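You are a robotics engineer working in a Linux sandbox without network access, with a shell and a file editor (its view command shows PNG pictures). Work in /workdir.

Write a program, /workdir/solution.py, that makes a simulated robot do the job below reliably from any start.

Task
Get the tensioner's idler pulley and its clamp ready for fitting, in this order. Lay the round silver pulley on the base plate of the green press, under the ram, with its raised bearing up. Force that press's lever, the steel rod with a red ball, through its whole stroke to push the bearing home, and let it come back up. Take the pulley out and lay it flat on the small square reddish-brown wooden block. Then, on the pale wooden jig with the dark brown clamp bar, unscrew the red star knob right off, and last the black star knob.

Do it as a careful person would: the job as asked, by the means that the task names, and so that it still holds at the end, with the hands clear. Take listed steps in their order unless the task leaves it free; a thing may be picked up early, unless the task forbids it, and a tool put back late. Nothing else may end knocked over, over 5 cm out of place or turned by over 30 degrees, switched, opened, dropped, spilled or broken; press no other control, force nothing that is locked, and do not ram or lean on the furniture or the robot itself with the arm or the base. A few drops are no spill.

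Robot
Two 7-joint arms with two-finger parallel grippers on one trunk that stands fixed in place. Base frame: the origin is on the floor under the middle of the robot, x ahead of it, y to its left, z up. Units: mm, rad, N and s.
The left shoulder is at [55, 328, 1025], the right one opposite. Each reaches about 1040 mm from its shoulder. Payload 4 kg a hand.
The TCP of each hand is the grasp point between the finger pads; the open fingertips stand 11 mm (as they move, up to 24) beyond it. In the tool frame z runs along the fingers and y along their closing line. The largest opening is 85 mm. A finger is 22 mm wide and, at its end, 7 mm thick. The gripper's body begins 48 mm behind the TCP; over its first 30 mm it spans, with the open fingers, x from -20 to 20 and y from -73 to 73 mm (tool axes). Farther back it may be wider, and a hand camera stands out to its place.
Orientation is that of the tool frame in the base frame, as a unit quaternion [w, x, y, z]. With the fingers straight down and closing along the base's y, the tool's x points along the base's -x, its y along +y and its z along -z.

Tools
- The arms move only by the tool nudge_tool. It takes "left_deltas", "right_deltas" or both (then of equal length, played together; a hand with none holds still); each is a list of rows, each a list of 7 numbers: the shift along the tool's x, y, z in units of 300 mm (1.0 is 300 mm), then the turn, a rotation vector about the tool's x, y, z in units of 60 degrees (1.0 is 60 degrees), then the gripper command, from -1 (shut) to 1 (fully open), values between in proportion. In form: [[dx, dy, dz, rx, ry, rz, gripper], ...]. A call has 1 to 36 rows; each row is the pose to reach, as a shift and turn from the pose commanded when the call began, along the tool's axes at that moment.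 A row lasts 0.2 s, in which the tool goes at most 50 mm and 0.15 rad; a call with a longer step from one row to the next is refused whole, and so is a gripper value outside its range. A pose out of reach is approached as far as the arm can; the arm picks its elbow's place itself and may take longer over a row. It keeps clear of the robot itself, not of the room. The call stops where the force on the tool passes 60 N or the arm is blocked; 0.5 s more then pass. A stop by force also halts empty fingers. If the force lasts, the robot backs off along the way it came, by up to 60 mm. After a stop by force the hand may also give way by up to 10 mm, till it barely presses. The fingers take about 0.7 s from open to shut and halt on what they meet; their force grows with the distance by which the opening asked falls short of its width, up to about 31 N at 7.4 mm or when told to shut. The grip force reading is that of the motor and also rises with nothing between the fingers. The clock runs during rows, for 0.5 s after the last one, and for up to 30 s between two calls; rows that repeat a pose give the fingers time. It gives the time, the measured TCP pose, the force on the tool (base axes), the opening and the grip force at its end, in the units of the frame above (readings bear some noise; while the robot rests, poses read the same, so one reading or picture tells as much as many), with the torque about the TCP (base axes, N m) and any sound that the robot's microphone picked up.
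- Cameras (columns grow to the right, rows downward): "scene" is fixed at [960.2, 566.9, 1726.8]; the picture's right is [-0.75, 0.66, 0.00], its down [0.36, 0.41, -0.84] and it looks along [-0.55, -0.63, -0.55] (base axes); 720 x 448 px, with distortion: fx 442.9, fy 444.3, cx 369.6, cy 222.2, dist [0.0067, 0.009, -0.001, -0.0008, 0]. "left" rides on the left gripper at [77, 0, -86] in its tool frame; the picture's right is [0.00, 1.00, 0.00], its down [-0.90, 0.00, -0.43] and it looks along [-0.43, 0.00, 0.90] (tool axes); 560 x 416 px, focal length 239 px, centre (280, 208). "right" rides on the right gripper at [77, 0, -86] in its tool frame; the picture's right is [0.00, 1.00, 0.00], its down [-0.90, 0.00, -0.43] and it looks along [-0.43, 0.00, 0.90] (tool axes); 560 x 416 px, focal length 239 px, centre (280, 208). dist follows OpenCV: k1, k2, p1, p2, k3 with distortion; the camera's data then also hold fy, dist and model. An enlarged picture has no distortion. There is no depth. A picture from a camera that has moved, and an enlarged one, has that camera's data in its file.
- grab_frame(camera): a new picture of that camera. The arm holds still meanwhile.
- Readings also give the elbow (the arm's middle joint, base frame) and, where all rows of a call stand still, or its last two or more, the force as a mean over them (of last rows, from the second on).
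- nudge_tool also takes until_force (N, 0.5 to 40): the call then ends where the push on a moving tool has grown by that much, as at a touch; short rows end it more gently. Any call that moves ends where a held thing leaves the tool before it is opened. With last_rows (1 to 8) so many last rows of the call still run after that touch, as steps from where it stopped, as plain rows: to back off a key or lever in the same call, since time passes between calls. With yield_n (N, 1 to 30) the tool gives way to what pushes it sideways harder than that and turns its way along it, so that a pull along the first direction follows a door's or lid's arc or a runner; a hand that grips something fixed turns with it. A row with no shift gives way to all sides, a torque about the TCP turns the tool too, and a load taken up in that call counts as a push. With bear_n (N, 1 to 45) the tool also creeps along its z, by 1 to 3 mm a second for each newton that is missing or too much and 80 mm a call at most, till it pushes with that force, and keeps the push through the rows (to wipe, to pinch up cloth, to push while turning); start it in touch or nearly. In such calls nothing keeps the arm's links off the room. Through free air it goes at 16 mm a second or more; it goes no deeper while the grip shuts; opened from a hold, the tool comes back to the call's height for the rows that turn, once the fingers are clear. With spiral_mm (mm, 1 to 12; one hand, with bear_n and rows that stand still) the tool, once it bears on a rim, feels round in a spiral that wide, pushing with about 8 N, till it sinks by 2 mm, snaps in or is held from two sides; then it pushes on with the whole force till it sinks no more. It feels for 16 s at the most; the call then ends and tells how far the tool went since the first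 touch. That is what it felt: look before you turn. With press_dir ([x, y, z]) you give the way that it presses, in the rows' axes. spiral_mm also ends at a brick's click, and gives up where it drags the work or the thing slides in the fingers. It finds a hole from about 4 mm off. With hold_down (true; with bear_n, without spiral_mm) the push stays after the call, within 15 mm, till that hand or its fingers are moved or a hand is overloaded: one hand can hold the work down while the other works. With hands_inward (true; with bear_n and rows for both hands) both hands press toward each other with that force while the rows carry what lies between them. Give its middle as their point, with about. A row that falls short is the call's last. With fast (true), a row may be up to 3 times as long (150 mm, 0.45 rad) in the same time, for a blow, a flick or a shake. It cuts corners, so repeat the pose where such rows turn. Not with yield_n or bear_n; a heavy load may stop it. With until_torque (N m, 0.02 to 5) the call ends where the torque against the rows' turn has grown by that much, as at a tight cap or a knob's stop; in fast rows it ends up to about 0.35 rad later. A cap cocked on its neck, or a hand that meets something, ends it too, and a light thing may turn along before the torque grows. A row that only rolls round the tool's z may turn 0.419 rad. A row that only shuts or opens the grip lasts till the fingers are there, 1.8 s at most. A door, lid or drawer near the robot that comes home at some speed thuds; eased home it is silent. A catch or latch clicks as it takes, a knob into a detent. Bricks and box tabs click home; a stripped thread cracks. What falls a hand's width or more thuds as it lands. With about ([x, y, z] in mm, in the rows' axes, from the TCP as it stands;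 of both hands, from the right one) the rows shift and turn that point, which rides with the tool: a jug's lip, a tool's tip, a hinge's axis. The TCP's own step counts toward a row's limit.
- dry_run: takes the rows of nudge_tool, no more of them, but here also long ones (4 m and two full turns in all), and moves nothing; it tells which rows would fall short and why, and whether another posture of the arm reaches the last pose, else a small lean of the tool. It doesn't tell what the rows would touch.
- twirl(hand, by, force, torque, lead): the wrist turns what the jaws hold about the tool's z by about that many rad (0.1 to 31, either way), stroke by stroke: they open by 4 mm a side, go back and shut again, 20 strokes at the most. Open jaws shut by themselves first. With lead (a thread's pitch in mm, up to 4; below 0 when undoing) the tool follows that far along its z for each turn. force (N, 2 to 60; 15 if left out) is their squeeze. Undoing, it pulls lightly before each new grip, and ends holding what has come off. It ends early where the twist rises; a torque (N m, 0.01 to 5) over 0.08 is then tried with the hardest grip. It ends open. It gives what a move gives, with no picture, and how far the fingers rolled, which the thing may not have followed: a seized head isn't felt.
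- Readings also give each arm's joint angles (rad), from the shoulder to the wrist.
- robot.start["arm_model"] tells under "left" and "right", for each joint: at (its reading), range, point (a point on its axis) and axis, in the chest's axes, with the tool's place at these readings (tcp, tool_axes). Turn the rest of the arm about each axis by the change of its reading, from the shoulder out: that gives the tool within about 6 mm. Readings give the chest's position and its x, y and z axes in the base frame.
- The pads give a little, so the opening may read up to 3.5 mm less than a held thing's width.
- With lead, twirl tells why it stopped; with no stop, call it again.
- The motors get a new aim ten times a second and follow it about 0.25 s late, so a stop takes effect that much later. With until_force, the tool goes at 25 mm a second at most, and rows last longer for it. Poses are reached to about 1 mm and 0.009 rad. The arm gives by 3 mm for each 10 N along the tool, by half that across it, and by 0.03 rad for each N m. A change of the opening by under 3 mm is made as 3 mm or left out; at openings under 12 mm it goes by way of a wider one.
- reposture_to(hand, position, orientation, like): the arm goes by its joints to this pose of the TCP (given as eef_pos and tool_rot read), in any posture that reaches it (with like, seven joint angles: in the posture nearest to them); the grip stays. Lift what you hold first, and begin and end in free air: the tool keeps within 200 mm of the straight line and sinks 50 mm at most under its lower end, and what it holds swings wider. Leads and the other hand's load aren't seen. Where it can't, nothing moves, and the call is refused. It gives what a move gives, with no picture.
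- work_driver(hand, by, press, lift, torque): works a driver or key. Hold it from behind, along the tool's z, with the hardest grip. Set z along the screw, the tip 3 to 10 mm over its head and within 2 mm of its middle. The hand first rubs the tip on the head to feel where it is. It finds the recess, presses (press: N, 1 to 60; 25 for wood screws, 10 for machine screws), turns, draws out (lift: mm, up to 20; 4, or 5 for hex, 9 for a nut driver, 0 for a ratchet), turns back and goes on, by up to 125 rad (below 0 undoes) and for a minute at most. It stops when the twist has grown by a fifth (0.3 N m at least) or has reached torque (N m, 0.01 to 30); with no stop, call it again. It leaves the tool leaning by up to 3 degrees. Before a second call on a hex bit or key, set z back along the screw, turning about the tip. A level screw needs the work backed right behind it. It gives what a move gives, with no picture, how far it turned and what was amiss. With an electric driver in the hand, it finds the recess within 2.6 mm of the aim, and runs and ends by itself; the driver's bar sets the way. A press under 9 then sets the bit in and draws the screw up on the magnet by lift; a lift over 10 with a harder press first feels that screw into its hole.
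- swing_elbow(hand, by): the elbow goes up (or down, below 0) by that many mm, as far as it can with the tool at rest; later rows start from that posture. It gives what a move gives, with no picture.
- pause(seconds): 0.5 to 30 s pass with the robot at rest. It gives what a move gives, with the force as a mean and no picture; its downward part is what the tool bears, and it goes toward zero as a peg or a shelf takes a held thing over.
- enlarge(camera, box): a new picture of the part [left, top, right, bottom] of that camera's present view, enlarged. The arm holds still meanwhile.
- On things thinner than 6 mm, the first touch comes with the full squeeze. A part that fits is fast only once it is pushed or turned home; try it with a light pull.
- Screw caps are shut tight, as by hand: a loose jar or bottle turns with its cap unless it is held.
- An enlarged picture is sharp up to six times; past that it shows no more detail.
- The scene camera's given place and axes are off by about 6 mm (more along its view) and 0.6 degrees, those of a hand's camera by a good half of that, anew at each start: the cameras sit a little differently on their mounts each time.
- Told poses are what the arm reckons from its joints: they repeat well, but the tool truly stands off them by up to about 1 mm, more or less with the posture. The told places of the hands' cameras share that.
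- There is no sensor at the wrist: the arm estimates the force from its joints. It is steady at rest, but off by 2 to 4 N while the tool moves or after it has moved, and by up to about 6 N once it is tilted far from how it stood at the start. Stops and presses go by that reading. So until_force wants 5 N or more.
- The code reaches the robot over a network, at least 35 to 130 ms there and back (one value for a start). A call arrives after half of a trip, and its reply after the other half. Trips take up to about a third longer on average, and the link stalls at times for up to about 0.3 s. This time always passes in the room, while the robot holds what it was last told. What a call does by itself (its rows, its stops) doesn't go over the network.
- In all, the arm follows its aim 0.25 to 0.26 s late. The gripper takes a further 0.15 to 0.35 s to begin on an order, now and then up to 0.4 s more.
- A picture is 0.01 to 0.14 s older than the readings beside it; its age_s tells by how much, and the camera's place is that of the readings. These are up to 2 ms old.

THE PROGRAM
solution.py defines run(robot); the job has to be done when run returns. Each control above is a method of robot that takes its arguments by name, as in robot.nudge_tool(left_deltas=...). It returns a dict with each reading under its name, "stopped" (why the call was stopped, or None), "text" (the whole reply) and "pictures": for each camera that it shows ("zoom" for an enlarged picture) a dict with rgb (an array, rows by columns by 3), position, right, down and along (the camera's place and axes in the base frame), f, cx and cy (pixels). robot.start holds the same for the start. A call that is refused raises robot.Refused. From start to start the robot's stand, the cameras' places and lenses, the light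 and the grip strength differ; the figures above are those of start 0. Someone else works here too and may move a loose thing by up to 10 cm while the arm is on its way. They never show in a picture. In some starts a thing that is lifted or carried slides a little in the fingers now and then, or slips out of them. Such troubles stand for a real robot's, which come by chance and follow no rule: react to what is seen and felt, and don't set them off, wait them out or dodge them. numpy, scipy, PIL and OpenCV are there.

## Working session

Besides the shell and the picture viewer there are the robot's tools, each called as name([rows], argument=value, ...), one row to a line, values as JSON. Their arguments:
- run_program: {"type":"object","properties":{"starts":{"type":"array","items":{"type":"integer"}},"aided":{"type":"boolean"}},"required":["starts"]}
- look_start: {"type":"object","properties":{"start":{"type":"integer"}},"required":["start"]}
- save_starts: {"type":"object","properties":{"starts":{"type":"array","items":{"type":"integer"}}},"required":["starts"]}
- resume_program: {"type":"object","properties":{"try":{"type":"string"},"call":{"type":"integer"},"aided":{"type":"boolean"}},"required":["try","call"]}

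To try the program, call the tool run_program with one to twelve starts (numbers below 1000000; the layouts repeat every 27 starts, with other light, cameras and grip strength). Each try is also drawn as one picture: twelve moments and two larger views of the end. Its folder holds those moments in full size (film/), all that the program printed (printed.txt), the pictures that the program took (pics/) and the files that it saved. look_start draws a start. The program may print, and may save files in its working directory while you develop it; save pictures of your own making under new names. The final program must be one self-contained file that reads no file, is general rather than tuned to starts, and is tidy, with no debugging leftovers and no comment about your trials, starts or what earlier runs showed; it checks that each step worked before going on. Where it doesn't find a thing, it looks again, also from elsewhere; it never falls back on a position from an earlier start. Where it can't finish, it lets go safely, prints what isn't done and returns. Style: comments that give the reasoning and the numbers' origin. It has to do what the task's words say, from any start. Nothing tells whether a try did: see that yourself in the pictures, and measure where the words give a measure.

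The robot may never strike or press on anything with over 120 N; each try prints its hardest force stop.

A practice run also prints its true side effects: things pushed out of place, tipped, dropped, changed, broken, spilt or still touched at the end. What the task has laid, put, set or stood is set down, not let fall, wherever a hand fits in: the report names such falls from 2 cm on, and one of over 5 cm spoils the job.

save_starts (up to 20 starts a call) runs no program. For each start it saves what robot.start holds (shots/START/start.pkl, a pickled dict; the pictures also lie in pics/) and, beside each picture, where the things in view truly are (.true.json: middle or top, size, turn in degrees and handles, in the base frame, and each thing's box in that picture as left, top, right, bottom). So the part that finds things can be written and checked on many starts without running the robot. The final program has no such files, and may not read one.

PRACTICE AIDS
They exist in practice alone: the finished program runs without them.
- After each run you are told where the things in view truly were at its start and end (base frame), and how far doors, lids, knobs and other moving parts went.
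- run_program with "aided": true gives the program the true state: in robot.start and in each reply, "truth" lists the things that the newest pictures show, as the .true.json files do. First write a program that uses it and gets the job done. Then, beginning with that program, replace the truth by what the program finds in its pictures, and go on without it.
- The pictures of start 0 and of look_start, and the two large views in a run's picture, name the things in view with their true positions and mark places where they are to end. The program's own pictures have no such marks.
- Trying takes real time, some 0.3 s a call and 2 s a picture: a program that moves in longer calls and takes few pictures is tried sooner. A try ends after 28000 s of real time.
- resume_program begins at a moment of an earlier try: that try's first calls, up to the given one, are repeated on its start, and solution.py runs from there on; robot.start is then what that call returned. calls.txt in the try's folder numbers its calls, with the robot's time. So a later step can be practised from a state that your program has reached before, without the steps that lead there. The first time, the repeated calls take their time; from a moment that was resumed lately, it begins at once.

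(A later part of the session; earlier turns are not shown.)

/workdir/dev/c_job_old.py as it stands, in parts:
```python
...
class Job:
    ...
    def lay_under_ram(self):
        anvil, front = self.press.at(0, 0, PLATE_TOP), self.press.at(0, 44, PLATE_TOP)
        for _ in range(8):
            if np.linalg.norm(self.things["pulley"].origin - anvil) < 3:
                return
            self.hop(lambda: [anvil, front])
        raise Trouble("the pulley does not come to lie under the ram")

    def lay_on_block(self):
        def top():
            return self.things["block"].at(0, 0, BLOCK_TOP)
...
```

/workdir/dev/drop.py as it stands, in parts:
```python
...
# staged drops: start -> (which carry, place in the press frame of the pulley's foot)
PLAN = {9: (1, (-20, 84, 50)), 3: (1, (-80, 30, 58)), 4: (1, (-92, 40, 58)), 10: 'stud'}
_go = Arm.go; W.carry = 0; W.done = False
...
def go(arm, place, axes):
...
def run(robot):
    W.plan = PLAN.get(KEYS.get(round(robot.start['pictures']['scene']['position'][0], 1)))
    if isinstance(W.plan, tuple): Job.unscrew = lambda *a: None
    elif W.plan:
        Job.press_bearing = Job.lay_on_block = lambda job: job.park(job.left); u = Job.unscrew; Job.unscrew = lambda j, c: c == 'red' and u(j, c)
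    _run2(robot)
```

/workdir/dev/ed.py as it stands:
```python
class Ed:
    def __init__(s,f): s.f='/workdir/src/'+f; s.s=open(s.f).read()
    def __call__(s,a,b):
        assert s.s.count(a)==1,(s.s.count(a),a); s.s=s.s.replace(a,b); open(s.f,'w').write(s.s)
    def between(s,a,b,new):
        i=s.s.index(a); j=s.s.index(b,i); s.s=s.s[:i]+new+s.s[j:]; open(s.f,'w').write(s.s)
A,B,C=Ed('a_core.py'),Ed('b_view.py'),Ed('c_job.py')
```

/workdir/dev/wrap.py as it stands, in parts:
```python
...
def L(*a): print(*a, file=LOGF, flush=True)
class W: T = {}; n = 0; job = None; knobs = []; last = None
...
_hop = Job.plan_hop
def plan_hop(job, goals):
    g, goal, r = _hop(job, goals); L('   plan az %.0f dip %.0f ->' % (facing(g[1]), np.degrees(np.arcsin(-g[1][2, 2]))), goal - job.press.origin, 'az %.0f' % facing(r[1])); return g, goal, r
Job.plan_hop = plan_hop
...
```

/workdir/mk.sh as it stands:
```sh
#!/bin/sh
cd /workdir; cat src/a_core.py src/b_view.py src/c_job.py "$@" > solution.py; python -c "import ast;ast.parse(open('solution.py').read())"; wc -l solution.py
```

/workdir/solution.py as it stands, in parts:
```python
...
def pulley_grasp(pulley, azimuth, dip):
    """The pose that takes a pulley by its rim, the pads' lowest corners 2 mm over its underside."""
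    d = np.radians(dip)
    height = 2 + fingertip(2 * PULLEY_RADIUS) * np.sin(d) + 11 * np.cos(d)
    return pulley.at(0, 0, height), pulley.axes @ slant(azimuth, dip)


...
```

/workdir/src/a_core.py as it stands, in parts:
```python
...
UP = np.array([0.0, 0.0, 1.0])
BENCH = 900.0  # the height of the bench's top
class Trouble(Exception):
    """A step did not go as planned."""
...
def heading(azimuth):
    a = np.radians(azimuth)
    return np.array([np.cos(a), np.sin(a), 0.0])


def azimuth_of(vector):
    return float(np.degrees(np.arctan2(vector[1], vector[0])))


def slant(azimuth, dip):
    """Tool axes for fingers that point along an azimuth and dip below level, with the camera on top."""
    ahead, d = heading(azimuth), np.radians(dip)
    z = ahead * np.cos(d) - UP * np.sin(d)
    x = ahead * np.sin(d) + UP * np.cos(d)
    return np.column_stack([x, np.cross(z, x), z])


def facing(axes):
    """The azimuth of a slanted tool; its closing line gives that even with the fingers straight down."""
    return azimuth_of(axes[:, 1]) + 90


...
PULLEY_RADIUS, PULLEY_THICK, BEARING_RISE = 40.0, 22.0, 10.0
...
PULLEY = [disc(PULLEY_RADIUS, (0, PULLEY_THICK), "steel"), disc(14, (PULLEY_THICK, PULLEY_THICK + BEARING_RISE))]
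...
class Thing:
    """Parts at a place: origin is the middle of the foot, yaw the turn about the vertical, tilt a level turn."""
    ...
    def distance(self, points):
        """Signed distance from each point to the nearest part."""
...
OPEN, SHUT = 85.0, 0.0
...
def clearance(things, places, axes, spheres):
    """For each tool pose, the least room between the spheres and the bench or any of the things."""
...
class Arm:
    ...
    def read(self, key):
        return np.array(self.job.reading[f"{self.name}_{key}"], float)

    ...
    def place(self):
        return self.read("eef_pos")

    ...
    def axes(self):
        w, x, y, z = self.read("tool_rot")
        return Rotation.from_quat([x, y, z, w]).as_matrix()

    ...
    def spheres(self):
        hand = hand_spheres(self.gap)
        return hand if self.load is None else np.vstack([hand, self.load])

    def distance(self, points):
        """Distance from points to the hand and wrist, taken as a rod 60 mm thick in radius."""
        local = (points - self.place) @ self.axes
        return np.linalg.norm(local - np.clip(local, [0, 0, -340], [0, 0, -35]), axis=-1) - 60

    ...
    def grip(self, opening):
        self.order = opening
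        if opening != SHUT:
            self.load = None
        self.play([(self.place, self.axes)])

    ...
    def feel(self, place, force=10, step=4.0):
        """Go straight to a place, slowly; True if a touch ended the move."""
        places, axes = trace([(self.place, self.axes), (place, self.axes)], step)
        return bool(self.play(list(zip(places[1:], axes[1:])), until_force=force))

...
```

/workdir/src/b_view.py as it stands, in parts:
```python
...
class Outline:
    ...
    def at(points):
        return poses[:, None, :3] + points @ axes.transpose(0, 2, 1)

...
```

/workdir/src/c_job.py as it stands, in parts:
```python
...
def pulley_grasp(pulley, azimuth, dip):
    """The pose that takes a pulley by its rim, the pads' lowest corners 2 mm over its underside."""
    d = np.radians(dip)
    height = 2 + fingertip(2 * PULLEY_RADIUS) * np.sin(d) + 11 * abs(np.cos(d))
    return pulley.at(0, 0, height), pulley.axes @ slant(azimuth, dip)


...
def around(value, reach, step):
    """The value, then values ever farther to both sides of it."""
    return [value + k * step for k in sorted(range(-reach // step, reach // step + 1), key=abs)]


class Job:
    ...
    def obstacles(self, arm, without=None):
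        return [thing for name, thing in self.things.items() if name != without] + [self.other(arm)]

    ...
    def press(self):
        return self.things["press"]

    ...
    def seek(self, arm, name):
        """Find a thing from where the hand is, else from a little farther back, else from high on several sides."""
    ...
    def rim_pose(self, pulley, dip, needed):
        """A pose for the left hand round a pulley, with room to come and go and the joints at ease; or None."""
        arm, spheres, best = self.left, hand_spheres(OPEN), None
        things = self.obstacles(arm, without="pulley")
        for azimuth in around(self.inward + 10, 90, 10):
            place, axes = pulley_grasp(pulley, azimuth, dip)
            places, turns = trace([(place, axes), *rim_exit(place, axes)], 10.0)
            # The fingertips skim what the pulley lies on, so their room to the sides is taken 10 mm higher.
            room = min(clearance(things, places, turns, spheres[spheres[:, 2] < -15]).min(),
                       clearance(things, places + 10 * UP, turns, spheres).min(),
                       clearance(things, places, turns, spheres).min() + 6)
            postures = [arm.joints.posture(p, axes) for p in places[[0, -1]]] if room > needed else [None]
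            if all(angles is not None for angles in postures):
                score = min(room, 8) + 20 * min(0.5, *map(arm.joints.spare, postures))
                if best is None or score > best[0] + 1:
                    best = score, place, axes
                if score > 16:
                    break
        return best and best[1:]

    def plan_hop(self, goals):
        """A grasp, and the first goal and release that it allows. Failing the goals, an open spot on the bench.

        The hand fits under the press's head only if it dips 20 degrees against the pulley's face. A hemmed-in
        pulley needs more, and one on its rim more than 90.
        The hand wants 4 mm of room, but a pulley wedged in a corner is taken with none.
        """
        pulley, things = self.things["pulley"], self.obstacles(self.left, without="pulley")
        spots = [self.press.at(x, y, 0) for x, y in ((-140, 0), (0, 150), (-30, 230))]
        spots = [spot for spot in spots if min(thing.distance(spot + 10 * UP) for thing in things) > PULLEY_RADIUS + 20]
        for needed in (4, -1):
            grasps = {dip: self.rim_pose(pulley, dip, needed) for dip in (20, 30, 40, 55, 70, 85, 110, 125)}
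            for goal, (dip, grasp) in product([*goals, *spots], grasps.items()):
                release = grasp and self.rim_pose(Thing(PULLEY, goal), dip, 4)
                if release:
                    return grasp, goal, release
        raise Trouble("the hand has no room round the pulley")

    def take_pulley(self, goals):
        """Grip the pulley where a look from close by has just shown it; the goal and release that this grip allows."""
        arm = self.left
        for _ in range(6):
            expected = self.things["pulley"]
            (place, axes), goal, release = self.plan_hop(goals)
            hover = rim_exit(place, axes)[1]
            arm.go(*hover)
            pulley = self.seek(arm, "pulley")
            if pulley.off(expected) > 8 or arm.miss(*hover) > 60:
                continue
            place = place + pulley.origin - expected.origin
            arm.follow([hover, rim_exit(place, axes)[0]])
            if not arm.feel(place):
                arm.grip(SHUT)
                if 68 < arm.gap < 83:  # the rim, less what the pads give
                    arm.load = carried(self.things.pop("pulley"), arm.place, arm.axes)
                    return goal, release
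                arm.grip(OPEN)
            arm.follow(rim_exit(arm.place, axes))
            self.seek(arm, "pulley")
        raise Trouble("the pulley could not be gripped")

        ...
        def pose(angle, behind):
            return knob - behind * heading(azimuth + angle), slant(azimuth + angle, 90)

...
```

```bash
cd /workdir && grep -n -A22 'look 8' runs/018_start9/log.txt | cut -c1-210; cat runs/018_start9/printed.txt | head
```

```text
43:   look 8 left mount q 0.94 
44-   find pulley err [-359.8 -143.2   44.2] yaw 0 tilt [ -0.2 -60.3] 
45-   plan az 0 dip 25 -> [-140.    -0.5    0. ] az -80
46-62 l go>go>follow 14 [ 297    1 1006] F [0 0 2] g85 q [-0.6 -0.8 -1.7  2.2  0.5  0.4 -1.7] ["left hand out of reach, approached as far as the arm can: row 12 (row 12: the arm would meet the robot's body;"]
47-63 l _run_code>let_go>grip 1 [ 298    1 1006] F [0 0 2] g85 q [-0.6 -0.8 -1.7  2.2  0.5  0.4 -1.7] 
48-67 l _run_code>let_go>feel 15 [ 276    3 1018] F [1 0 2] g85 q [-0.8 -0.4 -2.3  2.2  1.1  0.9 -2.3] ["left hand out of reach, approached as far as the arm can: row 7 (row 7: the arm would meet the robot's bo
49-68 r _run_code>let_go>grip 1 [ 374 -335 1130] F [-1  1  0] g85 q [-1.9 -0.4 -1.3  1.6 -0.4  1.7 -2.6] 
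50-71 r _run_code>let_go>feel 15 [ 374 -335 1190] F [-1  2  1] g85 q [-2.  -0.4 -1.3  1.4 -0.4  1.8 -2.6] 
51-73 l go>go>follow 16 [ 321   95 1048] F [ 0 -2  1] g85 q [-0.6  0.1 -2.1  2.5  1.5  1.1 -2.3] ['left hand out of reach, approached as far as the arm can: row 4 (row 4: joint 4 at its end (1 is at the should'
52-87 r let_go>park>reposture 0 [ 480 -430 1160] F [0 1 3] g85 q [-0.9  0.3 -0.   1.5 -0.9  1.6  2. ] 
53-88 r _run_code>let_go>grip 1 [ 480 -430 1160] F [0 1 4] g85 q [-0.9  0.3 -0.   1.5 -0.9  1.6  2. ] 
54-   look 9 left mount q 0.94 
55-   find pulley LOST 
56-   plan az 0 dip 25 -> [-140.    -0.5    0. ] az -80
57-91 l go>go>follow 6 [ 281   11 1002] F [ 0 -1  1] g85 q [-0.8 -0.5 -2.2  2.3  1.2  0.8 -2.4] ["left hand out of reach, approached as far as the arm can: row 4 (row 4: the arm would meet the robot's body; s"]
58-92 l _run_code>let_go>grip 1 [ 281   11 1002] F [ 0 -1  2] g85 q [-0.8 -0.5 -2.2  2.3  1.2  0.8 -2.4] 
59-92 l _run_code>let_go>feel 16 [ 281   11 1002] F [ 0 -1  1] g85 q [-0.8 -0.5 -2.2  2.3  1.2  0.8 -2.4] ["left hand out of reach, approached as far as the arm can: row 1 (row 1: the arm would meet the robot's
60-93 r _run_code>let_go>grip 1 [ 480 -430 1160] F [-1  1  2] g85 q [-0.9  0.3 -0.   1.5 -0.9  1.6  2. ] 
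61-97 r _run_code>let_go>feel 15 [ 456 -472 1194] F [-1  1  3] g85 q [-0.9  0.3 -0.   1.4 -0.9  1.8  1.9] 
62-99 l go>go>follow 16 [ 314   81 1029] F [ 0 -1  2] g85 q [-0.3 -0.4 -1.5  2.5  1.6  0.5 -2.5] ['left hand out of reach, approached as far as the arm can: row 3 (row 3: joint 4 at its end (1 is at the should'
63-100 r let_go>park>reposture 0 [ 480 -430 1160] F [1 1 2] g85 q [-0.9  0.3 -0.   1.5 -0.9  1.6  2. ] 
64-101 r _run_code>let_go>grip 1 [ 480 -430 1160] F [1 1 2] g85 q [-0.9  0.3 -0.   1.5 -0.9  1.6  2. ] 
65-   look 10 left mount q 0.94 
pressing the bearing home: the left arm fell short of where it was sent
pressing the bearing home: the left arm fell short of where it was sent
pressing the bearing home: the left arm fell short of where it was sent
Not done: pressing the bearing home, laying the pulley on the block, unscrewing the red knob, unscrewing the black knob
```

```bash
cd /workdir && python - <<'E'
exec(open('/workdir/dev/ed.py').read())
C('''        if arm.place[2] < BENCH + 180:
            raise Trouble(f"the {arm.name} hand cannot rise from the work")
''','''        if arm.place[2] < BENCH + 180:  # the wrist is hemmed in by the trunk; pointing down frees it
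            with suppress(OutOfReach):
                arm.go(np.r_[arm.place[:2], pose[0][2]], slant(facing(arm.axes), 75))
        if arm.place[2] < BENCH + 180:
            raise Trouble(f"the {arm.name} hand cannot rise from the work")
''')
E
./mk.sh dev/wrap.py dev/drop.py
```

```text
1480 solution.py
```

run_program(starts=[9,3,4], aided=true)

```text
start 9: the program ran to its end; ended at 193 s after 97 calls; force stops 0; side effects: none; picture: runs/029_start9/film.png
truly, at the start (base frame, mm): idler pulley middle [570.0, -25.0, 911.0], turned 0.0 degrees; arbor press anvil top [730.0, -10.0, 940.0], turned 180.0 degrees; arbor press lever middle [680.0, -79.0, 1191.0], turned to -0.0 degrees (shut 0.0, open 115.0); cherry foot block middle [590.0, 110.0, 912.0], turned 0.0 degrees; clamping jig middle [420.0, 210.0, 920.0], turned 90.0 degrees; vise handle middle [390.0, -256.0, 950.0], turned to 0.0 degrees (shut 0.0, open 4080.0); star knob middle [420.0, 256.0, 941.0], turned 90.0 degrees; steel flat bar middle [350.0, 410.0, 904.0], turned 0.0 degrees; vise jaw middle [390.0, -161.0, 963.0], slid to 0.0 (shut 0.0, open 68.0); jig clamp bar middle [420.0, 210.0, 923.0], turned 90.0 degrees; star knob middle [420.0, 166.0, 941.0], turned 90.0 degrees; mill file middle [450.0, 490.0, 911.0], turned 0.0 degrees; pulley bearing middle [570.0, -25.0, 926.0], slid to 0.0 (shut 0.0, open 10.0)
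truly, at the end (base frame, mm): idler pulley middle [590.0, 107.0, 936.0], turned -55.0 degrees; arbor press anvil top [730.0, -10.0, 940.0], turned 180.0 degrees; arbor press lever middle [680.0, -79.0, 1191.0], turned to -0.0 degrees (shut 0.0, open 115.0); cherry foot block middle [590.0, 110.0, 912.0], turned 0.0 degrees; clamping jig middle [420.0, 210.0, 920.0], turned 90.0 degrees; mill file middle [450.0, 490.0, 911.0], turned 0.0 degrees; star knob middle [420.0, 256.0, 941.0], turned 90.0 degrees; steel flat bar middle [350.0, 410.0, 904.0], turned 0.0 degrees; vise handle middle [390.0, -256.0, 950.0], turned to 0.0 degrees (shut 0.0, open 4080.0); jig clamp bar middle [420.0, 210.0, 923.0], turned 90.0 degrees; vise jaw middle [390.0, -161.0, 963.0], slid to 0.0 (shut 0.0, open 68.0); star knob middle [420.0, 166.0, 941.0], turned 90.0 degrees; pulley bearing middle [590.0, 107.0, 941.0], slid to 10.0 (shut 0.0, open 10.0)
truly, parts that move: arbor press lever turns from 0 (shut) to 115 (open) degrees: -0 at the start, -0 to 109.2 on the way, -0 at the end; vise handle turns from 0 (shut) to 4080 (open) degrees: 0 at the start, 0 to 0 on the way, 0 at the end; vise jaw slides from 0 (shut) to 68 (open) mm: 0 at the start, 0 to 0 on the way, 0 at the end; pulley bearing slides from 0 (shut) to 10 (open) mm: 0 at the start, 0 to 10 on the way, 10 at the end; arbor press ram slides from 0 (shut) to 40 (open) mm: -0 at the start, -0 to 38.1 on the way, 0 at the end; island bench top left drawer slides from 0 (shut) to 370 (open) mm: 0 at the start, 0 to 0 on the way, 0 at the end; rivet press ram slides from 0 (shut) to 32 (open) mm: -0 at the start, -0 to -0 on the way, -0 at the end; rivet press lever turns from 0 (shut) to 92 (open) degrees: -0 at the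 start, -0 to -0 on the way, -0 at the end
Done.

start 3: the program ran to its end; ended at 125 s after 53 calls; force stops 0; side effects: pulley doesn't lie flat; picture: runs/029_start3/film.png
truly, at the start (base frame, mm): idler pulley middle [570.0, -75.0, 911.0], turned 0.0 degrees; arbor press anvil top [730.0, -60.0, 940.0], turned 180.0 degrees; arbor press lever middle [680.0, -129.0, 1191.0], turned to -0.0 degrees (shut 0.0, open 115.0); cherry foot block middle [590.0, 60.0, 912.0], turned 0.0 degrees; clamping jig middle [420.0, 160.0, 920.0], turned 90.0 degrees; vise handle middle [390.0, -306.0, 950.0], turned to 0.0 degrees (shut 0.0, open 4080.0); vise jaw middle [390.0, -211.0, 963.0], slid to 0.0 (shut 0.0, open 68.0); steel flat bar middle [350.0, 360.0, 904.0], turned 0.0 degrees; star knob middle [420.0, 206.0, 941.0], turned 90.0 degrees; mill file middle [450.0, 440.0, 911.0], turned 0.0 degrees; jig clamp bar middle [420.0, 160.0, 923.0], turned 90.0 degrees; star knob middle [420.0, 116.0, 941.0], turned 90.0 degrees; pulley bearing middle [570.0, -75.0, 926.0], slid to 0.0 (shut 0.0, open 10.0)
truly, at the end (base frame, mm): idler pulley middle [616.0, -31.0, 937.0], turned -83.0 degrees; arbor press anvil top [730.0, -60.0, 940.0], turned 180.0 degrees; arbor press lever middle [680.0, -129.0, 1191.0], turned to -0.0 degrees (shut 0.0, open 115.0); cherry foot block middle [590.0, 60.0, 912.0], turned 0.0 degrees; clamping jig middle [420.0, 160.0, 920.0], turned 90.0 degrees; vise handle middle [390.0, -306.0, 950.0], turned to 0.0 degrees (shut 0.0, open 4080.0); mill file middle [450.0, 440.0, 911.0], turned 0.0 degrees; steel flat bar middle [350.0, 360.0, 904.0], turned 0.0 degrees; vise jaw middle [390.0, -211.0,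 963.0], slid to 0.0 (shut 0.0, open 68.0); star knob middle [420.0, 206.0, 941.0], turned 90.0 degrees; jig clamp bar middle [420.0, 160.0, 923.0], turned 90.0 degrees; star knob middle [420.0, 116.0, 941.0], turned 90.0 degrees; arbor press ram middle [730.0, -60.0, 1117.0], slid to -0.0 (shut 0.0, open 40.0)
truly, parts that move: arbor press lever turns from 0 (shut) to 115 (open) degrees: -0 at the start, -0 to -0 on the way, -0 at the end; vise handle turns from 0 (shut) to 4080 (open) degrees: 0 at the start, 0 to 0 on the way, 0 at the end; vise jaw slides from 0 (shut) to 68 (open) mm: 0 at the start, 0 to 0 on the way, 0 at the end; pulley bearing slides from 0 (shut) to 10 (open) mm: 0 at the start, 0 to 0 on the way, 0 at the end; arbor press ram slides from 0 (shut) to 40 (open) mm: -0 at the start, -0 to -0 on the way, -0 at the end; island bench top left drawer slides from 0 (shut) to 370 (open) mm: 0 at the start, 0 to 0 on the way, 0 at the end; rivet press ram slides from 0 (shut) to 32 (open) mm: -0 at the start, -0 to -0 on the way, -0 at the end; rivet press lever turns from 0 (shut) to 92 (open) degrees: -0 at the start, -0 to -0 on the way, -0 at the end
pressing the bearing home: the left hand has no free way
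pressing the bearing home: the left hand has no free way
pressing the bearing home: the left hand has no free way
Not done: pressing the bearing home, laying the pulley on the block, unscrewing the red knob, unscrewing the black knob

start 4: the program ran to its end; ended at 178 s after 88 calls; force stops 0; side effects: none; picture: runs/029_start4/film.png
truly, at the start (base frame, mm): idler pulley middle [520.0, -175.0, 911.0], turned 0.0 degrees; arbor press anvil top [680.0, -160.0, 940.0], turned 180.0 degrees; arbor press lever middle [630.0, -229.0, 1191.0], turned to -0.0 degrees (shut 0.0, open 115.0); cherry foot block middle [540.0, -40.0, 912.0], turned 0.0 degrees; clamping jig middle [370.0, 60.0, 920.0], turned 90.0 degrees; vise jaw middle [340.0, -311.0, 963.0], slid to 0.0 (shut 0.0, open 68.0); vise handle middle [340.0, -406.0, 950.0], turned to 0.0 degrees (shut 0.0, open 4080.0); mill file middle [400.0, 340.0, 911.0], turned 0.0 degrees; steel flat bar middle [300.0, 260.0, 904.0], turned 0.0 degrees; star knob middle [370.0, 106.0, 941.0], turned 90.0 degrees; pulley bearing middle [520.0, -175.0, 926.0], slid to 0.0 (shut 0.0, open 10.0); jig clamp bar middle [370.0, 60.0, 923.0], turned 90.0 degrees; arbor press ram middle [680.0, -160.0, 1117.0], slid to -0.0 (shut 0.0, open 40.0); star knob middle [370.0, 16.0, 941.0], turned 90.0 degrees
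truly, at the end (base frame, mm): idler pulley middle [540.0, -41.0, 936.0], turned -45.0 degrees; arbor press anvil top [680.0, -160.0, 940.0], turned 180.0 degrees; arbor press lever middle [630.0, -229.0, 1191.0], turned to -0.0 degrees (shut 0.0, open 115.0); cherry foot block middle [540.0, -40.0, 912.0], turned 0.0 degrees; clamping jig middle [370.0, 60.0, 920.0], turned 90.0 degrees; vise handle middle [340.0, -406.0, 950.0], turned to 0.0 degrees (shut 0.0, open 4080.0); vise jaw middle [340.0, -311.0, 963.0], slid to 0.0 (shut 0.0, open 68.0); mill file middle [400.0, 340.0, 911.0], turned 0.0 degrees; arbor press ram middle [680.0, -160.0, 1117.0], slid to 0.0 (shut 0.0, open 40.0); steel flat bar middle [300.0, 260.0, 904.0], turned 0.0 degrees; star knob middle [370.0, 106.0, 941.0], turned 90.0 degrees
truly, parts that move: arbor press lever turns from 0 (shut) to 115 (open) degrees: -0 at the start, -0 to 109.3 on the way, -0 at the end; vise jaw slides from 0 (shut) to 68 (open) mm: 0 at the start, 0 to 0 on the way, 0 at the end; vise handle turns from 0 (shut) to 4080 (open) degrees: 0 at the start, 0 to 0 on the way, 0 at the end; pulley bearing slides from 0 (shut) to 10 (open) mm: 0 at the start, 0 to 10 on the way, 10 at the end; arbor press ram slides from 0 (shut) to 40 (open) mm: -0 at the start, -0 to 38.1 on the way, 0 at the end; island bench top left drawer slides from 0 (shut) to 370 (open) mm: 0 at the start, 0 to 0 on the way, 0 at the end; rivet press ram slides from 0 (shut) to 32 (open) mm: -0 at the start, -0 to -0 on the way, -0 at the end; rivet press lever turns from 0 (shut) to 92 (open) degrees: -0 at the start, -0 to -0 on the way, -0 at the end
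Done.
```

```bash
cd /workdir && for s in 9 3 4; do echo == $s; sed -n '/STAGED/,$p' runs/029_start$s/log.txt | grep -v 'look\|outline' | head -22 | sed 's/ q \[[^]]*\]//' | cut -c1-150; done
```

```text
== 9
STAGED DROP
37 l press_bearing>hop>grip 1 [710  76 968] F [ 0 -2  3] g85 
38 l press_bearing>hop>feel 3 [710  76 978] F [ 0 -1  1] g85 
40 l press_bearing>hop>follow 6 [ 697  145 1018] F [-1 -3  0] g85 
   TRUE idler pulley [715.0, 84.0, 933.0] -17.0 42
   find pulley err [-0.6 -6.  34.8] yaw 0 tilt [-40.9  -1.7] 
   plan az -57 dip 19 -> [-140.    -0.2    0. ] az -80
44 l go>go>follow 5 [690 158 975] F [ 0 -1  2] g85 
   find pulley err [-0.1 -6.5 35. ] yaw 0 tilt [-43.3  -1.3] 
47 l hop>take_pulley>follow 5 [703 111 946] F [-1 -1  3] g85 
49 l hop>take_pulley>feel 7 [714  89 939] F [ 0 -2  3] g85 
52 l hop>take_pulley>grip 1 [714  90 939] F [-1 -2  3] g76 
53 l press_bearing>hop>follow 3 [714  90 957] F [-1 -2 -1] g76 
57 l go>go>follow 19 [590  -9 936] F [-1  0  0] g76 
   TRUE idler pulley [590.0, -10.0, 928.0] -52.0 2
   HELD [-0.1 -1.  -7.8] 2
60 l lower>lower>feel 9 [590  -9 919] F [ 0  0 -1] g76 ['stopped in row 9 (left hand): the force on the tool changed by as much as was asked; the comm
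61 l press_bearing>hop>grip 1 [590  -9 920] F [1 0 1] g85 
63 l press_bearing>hop>follow 8 [578  60 960] F [1 0 1] g85 
   TRUE idler pulley [590.0, -10.0, 911.0] -53.0 0
   find pulley err [-0.1  1.4  0. ] yaw 0 tilt [0. 0.] 
   plan az -80 dip 40 -> [-0.1 44.  40. ] az -80
== 3
STAGED DROP
38 l press_bearing>hop>grip 1 [649 -28 976] F [0 1 1] g85 
39 l press_bearing>hop>feel 3 [648 -28 985] F [1 1 0] g85 
40 l press_bearing>hop>follow 5 [ 636   41 1026] F [1 2 1] g85 
   TRUE idler pulley [616.0, -31.0, 937.0] -83.0 90
   find pulley err [ 9.8  6.8 52. ] yaw 0 tilt [  8.2 -89.6] 
   plan az 185 dip 60 -> [ 0.1 44.  40. ] az -80
45 l _run_code>let_go>grip 1 [ 637   41 1026] F [1 2 1] g85 
49 l _run_code>let_go>feel 16 [ 628   92 1056] F [1 2 1] g85 
49 r _run_code>let_go>grip 1 [ 374 -335 1129] F [2 0 2] g85 
53 r _run_code>let_go>feel 15 [ 374 -335 1189] F [2 0 1] g85 
56 l go>go>follow 13 [ 480  430 1159] F [0 2 2] g85 
57 l let_go>park>reposture 0 [ 480  430 1160] F [-1  1  2] g85 
58 l _run_code>let_go>grip 1 [ 480  430 1160] F [0 2 2] g85 
72 r let_go>park>reposture 0 [ 479 -430 1160] F [-1  0 -2] g85 
72 r _run_code>let_go>grip 1 [ 480 -430 1160] F [ 1  0 -1] g85 
   find pulley err [11.7 12.6 52. ] yaw 0 tilt [ 25.  -86.5] 
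   plan az 196 dip 50 -> [ 0.1 44.  40. ] az -80
79 l go>go>follow 23 [678  -9 977] F [-1  1  1] g85 
   find pulley LOST 
82 l _run_code>let_go>grip 1 [677  -9 977] F [-1  1  1] g85 
86 l _run_code>let_go>feel 15 [ 642  -25 1022] F [-3  1  2] g85 
== 4
STAGED DROP
41 l press_bearing>hop>grip 1 [ 587 -118  976] F [-1 -1  0] g85 
42 l press_bearing>hop>feel 3 [ 587 -118  986] F [-1 -1 -1] g85 
44 l press_bearing>hop>follow 5 [ 573  -50 1026] F [ 0 -2  0] g85 
   TRUE idler pulley [565.0, -117.0, 911.0] -23.0 0
   find pulley err [-1.3  1.   0. ] yaw 0 tilt [0. 0.] 
   plan az -59 dip 40 -> [-0.4 44.  40. ] az -79
47 l go>go>follow 5 [529 -56 958] F [ 1 -1  0] g85 
   find pulley err [-0.8  0.5  0. ] yaw 0 tilt [0. 0.] 
49 l hop>take_pulley>follow 6 [552 -95 925] F [-2  0 -1] g85 
51 l hop>take_pulley>feel 7 [ 564 -117  919] F [-1  0 -1] g85 
53 l hop>take_pulley>grip 1 [ 564 -116  919] F [ 0 -1  2] g79 
54 l press_bearing>hop>follow 3 [ 564 -117  937] F [-1 -1 -4] g79 
57 l go>go>follow 14 [ 679 -115  976] F [ 0 -1 -2] g79 
   TRUE idler pulley [679.0, -115.0, 968.0] -44.0 0
   HELD [ 0.1 -0.2 -8.4] 0
60 l lower>lower>feel 9 [ 678 -114  960] F [0 0 1] g79 ['stopped in row 9 (left hand): the force on the tool changed by as much as was asked; the comm
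61 l press_bearing>hop>grip 1 [ 678 -114  960] F [1 0 1] g85 
63 l press_bearing>hop>follow 7 [665 -46 999] F [-1 -1  0] g85 
   TRUE idler pulley [679.0, -115.0, 951.0] -44.0 0
   find pulley err [-1.1  1.8  0. ] yaw 0 tilt [0. 0.] 
   plan az -79 dip 20 -> [ 0.  0. 40.] az -79
```

```bash
cd /workdir && python - <<'E'
exec(open('/workdir/dev/ed.py').read())
C('''            place, axes = pulley_grasp(pulley, azimuth, dip)
            places, turns''','''            place, axes = pulley_grasp(pulley, azimuth, dip)
            if heading(facing(axes)) @ pulley.axes[:, 2] > 0.5:  # it leans away, and would be in the palm's way
                continue
            places, turns''')
s=open('/workdir/dev/drop.py').read()
s=s.replace("4: (1, (-92, 40, 58)),","4: (1, (-82, 20, 58)), 5: (1, (-10, 88, 58)), 6: (1, (-78, 44, 58)),")
open('/workdir/dev/drop.py','w').write(s)
E
./mk.sh dev/wrap.py dev/drop.py
```

```text
1482 solution.py
```

run_program(starts=[3,4,5,6], aided=true)

```text
start 3: the program ran to its end; ended at 99 s after 47 calls; force stops 0; side effects: pulley doesn't lie flat; picture: runs/030_start3/film.png
truly, at the start (base frame, mm): idler pulley middle [570.0, -75.0, 911.0], turned 0.0 degrees; arbor press anvil top [730.0, -60.0, 940.0], turned 180.0 degrees; arbor press lever middle [680.0, -129.0, 1191.0], turned to -0.0 degrees (shut 0.0, open 115.0); cherry foot block middle [590.0, 60.0, 912.0], turned 0.0 degrees; clamping jig middle [420.0, 160.0, 920.0], turned 90.0 degrees; vise handle middle [390.0, -306.0, 950.0], turned to 0.0 degrees (shut 0.0, open 4080.0); vise jaw middle [390.0, -211.0, 963.0], slid to 0.0 (shut 0.0, open 68.0); steel flat bar middle [350.0, 360.0, 904.0], turned 0.0 degrees; star knob middle [420.0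, 206.0, 941.0], turned 90.0 degrees; mill file middle [450.0, 440.0, 911.0], turned 0.0 degrees; jig clamp bar middle [420.0, 160.0, 923.0], turned 90.0 degrees; star knob middle [420.0, 116.0, 941.0], turned 90.0 degrees; pulley bearing middle [570.0, -75.0, 926.0], slid to 0.0 (shut 0.0, open 10.0)
truly, at the end (base frame, mm): idler pulley middle [619.0, -38.0, 937.0], turned -76.0 degrees; arbor press anvil top [730.0, -60.0, 940.0], turned 180.0 degrees; arbor press lever middle [680.0, -129.0, 1191.0], turned to -0.0 degrees (shut 0.0, open 115.0); cherry foot block middle [590.0, 60.0, 912.0], turned 0.0 degrees; clamping jig middle [420.0, 160.0, 920.0], turned 90.0 degrees; vise handle middle [390.0, -306.0, 950.0], turned to 0.0 degrees (shut 0.0, open 4080.0); mill file middle [450.0, 440.0, 911.0], turned 0.0 degrees; steel flat bar middle [350.0, 360.0, 904.0], turned 0.0 degrees; vise jaw middle [390.0, -211.0, 963.0], slid to 0.0 (shut 0.0, open 68.0); star knob middle [420.0, 206.0, 941.0], turned 90.0 degrees; jig clamp bar middle [420.0, 160.0, 923.0], turned 90.0 degrees; star knob middle [420.0, 116.0, 941.0], turned 90.0 degrees; arbor press ram middle [730.0, -60.0, 1117.0], slid to -0.0 (shut 0.0, open 40.0)
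truly, parts that move: arbor press lever turns from 0 (shut) to 115 (open) degrees: -0 at the start, -0 to -0 on the way, -0 at the end; vise handle turns from 0 (shut) to 4080 (open) degrees: 0 at the start, 0 to 0 on the way, 0 at the end; vise jaw slides from 0 (shut) to 68 (open) mm: 0 at the start, 0 to 0 on the way, 0 at the end; pulley bearing slides from 0 (shut) to 10 (open) mm: 0 at the start, 0 to 0 on the way, 0 at the end; arbor press ram slides from 0 (shut) to 40 (open) mm: -0 at the start, -0 to -0 on the way, -0 at the end; island bench top left drawer slides from 0 (shut) to 370 (open) mm: 0 at the start, 0 to 0 on the way, 0 at the end; rivet press ram slides from 0 (shut) to 32 (open) mm: -0 at the start, -0 to -0 on the way, -0 at the end; rivet press lever turns from 0 (shut) to 92 (open) degrees: -0 at the start, -0 to -0 on the way, -0 at the end
pressing the bearing home: the hand has no room round the pulley
pressing the bearing home: the hand has no room round the pulley
pressing the bearing home: the hand has no room round the pulley
Not done: pressing the bearing home, laying the pulley on the block, unscrewing the red knob, unscrewing the black knob

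start 4: the program ran to its end; ended at 107 s after 49 calls; force stops 0; side effects: pulley doesn't lie flat; picture: runs/030_start4/film.png
truly, at the start (base frame, mm): idler pulley middle [520.0, -175.0, 911.0], turned 0.0 degrees; arbor press anvil top [680.0, -160.0, 940.0], turned 180.0 degrees; arbor press lever middle [630.0, -229.0, 1191.0], turned to -0.0 degrees (shut 0.0, open 115.0); cherry foot block middle [540.0, -40.0, 912.0], turned 0.0 degrees; clamping jig middle [370.0, 60.0, 920.0], turned 90.0 degrees; vise jaw middle [340.0, -311.0, 963.0], slid to 0.0 (shut 0.0, open 68.0); vise handle middle [340.0, -406.0, 950.0], turned to 0.0 degrees (shut 0.0, open 4080.0); mill file middle [400.0, 340.0, 911.0], turned 0.0 degrees; steel flat bar middle [300.0, 260.0, 904.0], turned 0.0 degrees; star knob middle [370.0, 106.0, 941.0], turned 90.0 degrees; pulley bearing middle [520.0, -175.0, 926.0], slid to 0.0 (shut 0.0, open 10.0); jig clamp bar middle [370.0, 60.0, 923.0], turned 90.0 degrees; arbor press ram middle [680.0, -160.0, 1117.0], slid to -0.0 (shut 0.0, open 40.0); star knob middle [370.0, 16.0, 941.0], turned 90.0 degrees
truly, at the end (base frame, mm): idler pulley middle [563.0, -139.0, 937.0], turned -79.0 degrees; arbor press anvil top [680.0, -160.0, 940.0], turned 180.0 degrees; arbor press lever middle [630.0, -229.0, 1191.0], turned to -0.0 degrees (shut 0.0, open 115.0); cherry foot block middle [540.0, -40.0, 912.0], turned 0.0 degrees; clamping jig middle [370.0, 60.0, 920.0], turned 90.0 degrees; vise handle middle [340.0, -406.0, 950.0], turned to 0.0 degrees (shut 0.0, open 4080.0); vise jaw middle [340.0, -311.0, 963.0], slid to 0.0 (shut 0.0, open 68.0); mill file middle [400.0, 340.0, 911.0], turned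 0.0 degrees; arbor press ram middle [680.0, -160.0, 1117.0], slid to -0.0 (shut 0.0, open 40.0); steel flat bar middle [300.0, 260.0, 904.0], turned 0.0 degrees; pulley bearing middle [548.0, -141.0, 937.0], slid to 0.0 (shut 0.0, open 10.0); star knob middle [370.0, 106.0, 941.0], turned 90.0 degrees
truly, parts that move: arbor press lever turns from 0 (shut) to 115 (open) degrees: -0 at the start, -0 to -0 on the way, -0 at the end; vise jaw slides from 0 (shut) to 68 (open) mm: 0 at the start, 0 to 0 on the way, 0 at the end; vise handle turns from 0 (shut) to 4080 (open) degrees: 0 at the start, 0 to 0 on the way, 0 at the end; pulley bearing slides from 0 (shut) to 10 (open) mm: 0 at the start, 0 to 0 on the way, 0 at the end; arbor press ram slides from 0 (shut) to 40 (open) mm: -0 at the start, -0 to -0 on the way, -0 at the end; island bench top left drawer slides from 0 (shut) to 370 (open) mm: 0 at the start, 0 to 0 on the way, 0 at the end; rivet press ram slides from 0 (shut) to 32 (open) mm: -0 at the start, -0 to -0 on the way, -0 at the end; rivet press lever turns from 0 (shut) to 92 (open) degrees: -0 at the start, -0 to -0 on the way, -0 at the end
pressing the bearing home: the hand has no room round the pulley
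pressing the bearing home: the hand has no room round the pulley
pressing the bearing home: the hand has no room round the pulley
Not done: pressing the bearing home, laying the pulley on the block, unscrewing the red knob, unscrewing the black knob

start 5: the program ran to its end; ended at 222 s after 114 calls; force stops 0; side effects: none; picture: runs/030_start5/film.png
truly, at the start (base frame, mm): idler pulley middle [570.0, -25.0, 911.0], turned 0.0 degrees; arbor press anvil top [730.0, -10.0, 940.0], turned 180.0 degrees; arbor press lever middle [680.0, -79.0, 1191.0], turned to -0.0 degrees (shut 0.0, open 115.0); cherry foot block middle [590.0, 110.0, 912.0], turned 0.0 degrees; clamping jig middle [420.0, 210.0, 920.0], turned 90.0 degrees; vise handle middle [390.0, -256.0, 950.0], turned to 0.0 degrees (shut 0.0, open 4080.0); star knob middle [420.0, 256.0, 941.0], turned 90.0 degrees; steel flat bar middle [350.0, 410.0, 904.0], turned 0.0 degrees; vise jaw middle [390.0, -161.0, 963.0], slid to 0.0 (shut 0.0, open 68.0); jig clamp bar middle [420.0, 210.0, 923.0], turned 90.0 degrees; star knob middle [420.0, 166.0, 941.0], turned 90.0 degrees; mill file middle [450.0, 490.0, 911.0], turned 0.0 degrees; pulley bearing middle [570.0, -25.0, 926.0], slid to 0.0 (shut 0.0, open 10.0)
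truly, at the end (base frame, mm): idler pulley middle [590.0, 109.0, 936.0], turned -147.0 degrees; arbor press anvil top [730.0, -10.0, 940.0], turned 180.0 degrees; arbor press lever middle [680.0, -79.0, 1191.0], turned to -0.0 degrees (shut 0.0, open 115.0); cherry foot block middle [590.0, 110.0, 912.0], turned 0.0 degrees; clamping jig middle [420.0, 210.0, 920.0], turned 90.0 degrees; mill file middle [450.0, 490.0, 911.0], turned 0.0 degrees; star knob middle [420.0, 256.0, 941.0], turned 90.0 degrees; vise handle middle [390.0, -256.0, 950.0], turned to 0.0 degrees (shut 0.0, open 4080.0); steel flat bar middle [350.0, 410.0, 904.0], turned 0.0 degrees; jig clamp bar middle [420.0, 210.0, 923.0], turned 90.0 degrees; vise jaw middle [390.0, -161.0, 963.0], slid to 0.0 (shut 0.0, open 68.0); star knob middle [420.0, 166.0, 941.0], turned 90.0 degrees; pulley bearing middle [590.0, 109.0, 941.0], slid to 10.0 (shut 0.0, open 10.0)
truly, parts that move: arbor press lever turns from 0 (shut) to 115 (open) degrees: -0 at the start, -0 to 109.2 on the way, -0 at the end; vise handle turns from 0 (shut) to 4080 (open) degrees: 0 at the start, 0 to 0 on the way, 0 at the end; vise jaw slides from 0 (shut) to 68 (open) mm: 0 at the start, 0 to 0 on the way, 0 at the end; pulley bearing slides from 0 (shut) to 10 (open) mm: 0 at the start, 0 to 10 on the way, 10 at the end; arbor press ram slides from 0 (shut) to 40 (open) mm: -0 at the start, -0 to 38.1 on the way, 0 at the end; island bench top left drawer slides from 0 (shut) to 370 (open) mm: 0 at the start, 0 to 0 on the way, 0 at the end; rivet press ram slides from 0 (shut) to 32 (open) mm: -0 at the start, -0 to -0 on the way, -0 at the end; rivet press lever turns from 0 (shut) to 92 (open) degrees: -0 at the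 start, -0 to -0 on the way, -0 at the end
Done.

start 6: the program ran to its end; ended at 175 s after 74 calls; force stops 0; side effects: pulley doesn't lie flat; picture: runs/030_start6/film.png
truly, at the start (base frame, mm): idler pulley middle [520.0, -175.0, 911.0], turned 0.0 degrees; arbor press anvil top [680.0, -160.0, 940.0], turned 180.0 degrees; arbor press lever middle [630.0, -229.0, 1191.0], turned to -0.0 degrees (shut 0.0, open 115.0); cherry foot block middle [540.0, -40.0, 912.0], turned 0.0 degrees; clamping jig middle [370.0, 60.0, 920.0], turned 90.0 degrees; vise jaw middle [340.0, -311.0, 963.0], slid to 0.0 (shut 0.0, open 68.0); vise handle middle [340.0, -406.0, 950.0], turned to 0.0 degrees (shut 0.0, open 4080.0); mill file middle [400.0, 340.0, 911.0], turned 0.0 degrees; steel flat bar middle [300.0, 260.0, 904.0], turned 0.0 degrees; star knob middle [370.0, 106.0, 941.0], turned 90.0 degrees; pulley bearing middle [520.0, -175.0, 926.0], slid to 0.0 (shut 0.0, open 10.0); jig clamp bar middle [370.0, 60.0, 923.0], turned 90.0 degrees; arbor press ram middle [680.0, -160.0, 1117.0], slid to -0.0 (shut 0.0, open 40.0); star knob middle [370.0, 16.0, 941.0], turned 90.0 degrees
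truly, at the end (base frame, mm): idler pulley middle [594.0, -151.0, 934.0], turned -149.0 degrees; arbor press anvil top [680.0, -160.0, 940.0], turned 180.0 degrees; arbor press lever middle [630.0, -229.0, 1191.0], turned to -0.0 degrees (shut 0.0, open 115.0); cherry foot block middle [565.0, -42.0, 912.0], turned 0.0 degrees; clamping jig middle [370.0, 60.0, 920.0], turned 90.0 degrees; vise handle middle [340.0, -406.0, 950.0], turned to 0.0 degrees (shut 0.0, open 4080.0); vise jaw middle [340.0, -311.0, 963.0], slid to 0.0 (shut 0.0, open 68.0); mill file middle [400.0, 340.0, 911.0], turned 0.0 degrees; arbor press ram middle [680.0, -160.0, 1117.0], slid to -0.0 (shut 0.0, open 40.0); steel flat bar middle [300.0, 260.0, 904.0], turned 0.0 degrees; pulley bearing middle [584.0, -151.0, 945.0], slid to 0.0 (shut 0.0, open 10.0); star knob middle [370.0, 106.0, 941.0], turned 90.0 degrees
truly, parts that move: arbor press lever turns from 0 (shut) to 115 (open) degrees: -0 at the start, -0 to -0 on the way, -0 at the end; vise jaw slides from 0 (shut) to 68 (open) mm: 0 at the start, 0 to 0 on the way, 0 at the end; vise handle turns from 0 (shut) to 4080 (open) degrees: 0 at the start, 0 to 0 on the way, 0 at the end; pulley bearing slides from 0 (shut) to 10 (open) mm: 0 at the start, 0 to 0 on the way, 0 at the end; arbor press ram slides from 0 (shut) to 40 (open) mm: -0 at the start, -0 to -0 on the way, -0 at the end; island bench top left drawer slides from 0 (shut) to 370 (open) mm: 0 at the start, 0 to 0 on the way, 0 at the end; rivet press ram slides from 0 (shut) to 32 (open) mm: -0 at the start, -0 to -0 on the way, -0 at the end; rivet press lever turns from 0 (shut) to 92 (open) degrees: -0 at the start, -0 to -0 on the way, -0 at the end
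pressing the bearing home: the hand has no room round the pulley
pressing the bearing home: the left arm fell short of where it was sent
pressing the bearing home: the left arm fell short of where it was sent
Not done: pressing the bearing home, laying the pulley on the block, unscrewing the red knob, unscrewing the black knob
```

```bash
cd /workdir && grep -H 'left the tool' runs/*/log.txt | sed 's/ q \[[^]]*\]//' | cut -c1-130; grep -l 'left the tool' runs/*/calls.txt | head; echo; grep -h -A3 'STAGED' runs/017*/log.txt | grep -c STAGED; sed -n '/STAGED/,$p' runs/030_start6/log.txt | grep -v 'look\|outline\| r ' | head -36 | sed 's/ q \[[^]]*\]//' | cut -c1-170;  sed -n '/STAGED/,$p' runs/030_start5/log.txt | grep 'TRUE\|plan' | head
```

```text
runs/012_start2/log.txt:31.4 l nudge 16  [603.7 -12.6 967. ] F [-0.5 -0.3  4. ] gap 0.0 ["left joints allow a turn about the tool'
runs/017_start2/log.txt:33 l go>go>follow 10 [620   1 968] F [-2  0  3] g0 ['stopped in row 7 (left hand): the held thing left the
runs/018_start17/log.txt:37 l go>go>follow 13 [640   4 977] F [0 2 0] g11 ['stopped in row 7 (left hand): the held thing left the 
runs/018_start17/log.txt:164 l go>go>follow 14 [678  34 980] F [0 3 2] g22 ['stopped in row 6 (left hand): the held thing left the
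runs/018_start2/log.txt:34 l go>go>follow 13 [610 -11 976] F [0 0 3] g0 ['stopped in row 5 (left hand): the held thing left the to

5
STAGED DROP
37 l press_bearing>hop>grip 1 [ 602 -114  976] F [ 0  0 -2] g85 
38 l press_bearing>hop>feel 3 [ 602 -114  986] F [ 1  1 -4] g85 
40 l press_bearing>hop>follow 5 [ 590  -45 1025] F [-2  1 -3] g85 
   TRUE idler pulley [572.0, -116.0, 937.0] -83.0 90
   find pulley err [10.1  6.6 52. ] yaw 0 tilt [  9.1 -89.5] 
   plan az 6 dip 35 -> [-140.     0.7    0. ] az 190
50 l go>go>follow 18 [ 494 -115  977] F [ 2 -1  0] g85 
   find pulley err [ 7.6  1.4 52. ] yaw 0 tilt [ 11.8 -89.2] 
52 l _run_code>let_go>grip 1 [ 494 -115  977] F [ 2 -1  0] g85 
56 l _run_code>let_go>feel 16 [ 445 -119 1012] F [ 1  0 -1] g85 
66 l go>go>follow 19 [ 478  431 1158] F [ 0 -1 -2] g85 
72 l let_go>park>reposture 0 [ 480  430 1159] F [ 1  2 -2] g85 
73 l _run_code>let_go>grip 1 [ 480  430 1159] F [ 1  2 -2] g85 
   find pulley err [ 7.  19.7 52. ] yaw 0 tilt [ 16.3 -88.5] 
   plan az 10 dip 35 -> [-140.     0.7    0. ] az 190
97 l go>go>follow 23 [ 494 -112  977] F [ 2 -1  0] g85 
   find pulley err [ 8.4  0.7 52. ] yaw 0 tilt [  9.8 -89.5] 
   plan az 6 dip 35 -> [-140.     0.7    0. ] az 190
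101 l go>go>follow 4 [ 492 -123  978] F [ 1 -1  0] g85 
   find pulley err [ 7.9  0.5 52. ] yaw 0 tilt [  9.9 -89.4] 
105 l hop>take_pulley>follow 8 [ 537 -120  943] F [ 1 -1  1] g85 
107 l hop>take_pulley>feel 7 [ 562 -117  942] F [-1  0  8] g85 
109 l hop>take_pulley>grip 1 [ 562 -117  944] F [ 0 -2 12] g75 
110 l press_bearing>hop>follow 3 [ 561 -117  955] F [ 1  0 -2] g75 
111 l press_bearing>hop>follow 2 [ 563 -117  963] F [ 2  0 -3] g75 
118 l go>go>follow 36 [ 550 -139  955] F [ 0  0 -2] g75 ['left hand out of reach, approached as far as the arm can: row 31 (row 31: joint 3, 7 at its end (1 is at the s']
119 l go>go>follow 18 [ 547 -138  953] F [ 1  1 -2] g75 ['left hand out of reach, approached as far as the arm can: row 2 (row 2: joint 3, 7 at its end (1 is at the sho']
   TRUE idler pulley [557.0, -139.0, 944.0] -136.0 57
   TRUE cherry foot block [565.0, -42.0, 912.0] 0.0 0
   HELD [ 9.6 -0.7 -8.9] 57
120 l lower>lower>feel 7 [ 548 -139  948] F [2 0 1] g75 ['stopped in row 5 (left hand): the force on the tool changed by as much as was asked; the commanded pose now li']
122 l lower>lower>feel 5 [ 548 -138  948] F [1 0 1] g75 ['stopped in row 4 (left hand): the force on the tool changed by as much as was asked; the commanded pose now li']
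123 l _run_code>let_go>grip 1 [ 548 -138  948] F [1 0 1] g85 
126 l _run_code>let_go>feel 16 [ 506 -132  990] F [ 2 -1  0] g85 
132 l go>go>follow 19 [ 502  -62 1010] F [1 0 0] g85 ['left hand out of reach, approached as far as the arm can: row 3 (row 3: joint 3, 7 at its end (1 is at the sho']
   TRUE idler pulley [741.0, 178.0, 921.0] -30.0 180
   plan az -80 dip 30 -> [ 0.2 44.  40. ] az -80
   TRUE idler pulley [730.0, 35.0, 969.0] -30.0 180
   plan az -80 dip 20 -> [ 0.  0. 40.] az -80
   TRUE idler pulley [732.0, 155.0, 988.0] -149.0 62
   TRUE idler pulley [736.0, 199.0, 911.0] -147.0 0
   plan az -80 dip 30 -> [ 0.2 44.  40. ] az -80
   TRUE idler pulley [731.0, 34.0, 969.0] -146.0 0
   TRUE idler pulley [730.0, 33.0, 951.0] -147.0 0
   plan az -80 dip 20 -> [ 0.  0. 40.] az -80
```

```bash
cd /workdir && python - <<'E'
exec(open('/workdir/dev/ed.py').read())
C("11 * abs(np.cos(d))","11 * np.cos(d)")
C.between('    def plan_hop(','    def take_pulley(','''    def plan_hop(self, goals):
        """A grasp, the first goal that it allows, or else an open spot on the bench, and the release there; or None.

        The hand fits under the press's head only if it dips 20 degrees, while a hemmed-in pulley needs more.
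        It wants 4 mm of room, but a pulley wedged in a corner is taken with none.
        """
        pulley, things = self.things["pulley"], self.obstacles(self.left, without="pulley")
        spots = [self.press.at(x, y, 0) for x, y in ((-140, 0), (0, 150), (-30, 230))]
        spots = [spot for spot in spots if min(thing.distance(spot + 10 * UP) for thing in things) > PULLEY_RADIUS + 20]
        for needed in (4, -1):
            grasps = {dip: self.rim_pose(pulley, dip, needed) for dip in (20, 30, 40, 55, 70, 85)}
            for goal, (dip, grasp) in product([*goals, *spots], grasps.items()):
                release = grasp and self.rim_pose(Thing(PULLEY, goal), dip, 4)
                if release:
                    return grasp, goal, release
        return None

    def ease_down(self):
        """With shut fingers, tip an upright pulley onto its back, or push a leaning one down its slope off its prop.

        Upright, it tips after 20 mm of push near its top. Leaning on the plate, it comes off after 35 mm.
        """
        arm, pulley = self.left, self.things["pulley"]
        middle, normal = pulley.at(0, 0, PULLEY_THICK / 2), pulley.axes[:, 2]
        away, things = heading(azimuth_of(normal)), self.obstacles(arm, without="pulley")
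        if normal[2] < 0.5:
            way = np.linspace(middle + 30 * UP + 35 * away, middle + 30 * UP - 25 * away, 6)
        else:
            uphill = UP * (away @ normal) - away * normal[2]
            way = np.linspace(middle + 56 * uphill, np.r_[(middle + 12 * away)[:2], BENCH + 30], 6)
        arm.grip(SHUT)

        def room(axes):
            places = way - 19 * axes[:, 2]  # the fingers push with their last 10 mm
            return min(clearance(things, places, [axes] * len(way), arm.spheres()).min(),
                       clearance([pulley], places[0], axes, arm.spheres())[0], 4)

        axes = max((slant(azimuth, dip) for azimuth in around(self.inward + 10, 40, 20) for dip in (40, 25, 55, 70)),
                   key=room)
        if normal[2] > 0.99 or room(axes) < -2:
            raise Trouble("the hand has no room round the pulley")
        arm.go(way[0] - 19 * axes[:, 2], axes)
        arm.feel(way[-1] - 19 * axes[:, 2])
        arm.feel(arm.place - 70 * axes[:, 2] + 15 * UP)
        arm.grip(OPEN)
        self.seek(arm, "pulley")

''')
C('''        for _ in range(6):
            expected = self.things["pulley"]
            (place, axes), goal, release = self.plan_hop(goals)
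''','''        for _ in range(8):
            expected = self.things["pulley"]
            plan = self.plan_hop(goals) if expected.axes[2, 2] > 0.5 else None
            if plan is None:
                self.ease_down()
                continue
            (place, axes), goal, release = plan
''')
s=open('/workdir/dev/wrap.py').read()
s=s.replace("    g, goal, r = _hop(job, goals); L(","    if not (pl := _hop(job, goals)): return L('   no plan')\n    g, goal, r = pl; L(")
open('/workdir/dev/wrap.py','w').write(s)
s=open('/workdir/dev/drop.py').read()
s=s.replace("if isinstance(W.plan, tuple): Job.unscrew = lambda *a: None","if isinstance(W.plan, tuple): Job.unscrew = Job.lay_on_block = lambda *a: None; Job.work_lever = lambda j: j.left.grip(OPEN); globals()['bearing_home'] = lambda *a: True")
open('/workdir/dev/drop.py','w').write(s)
E
./mk.sh dev/wrap.py dev/drop.py
```

```text
1516 solution.py
```

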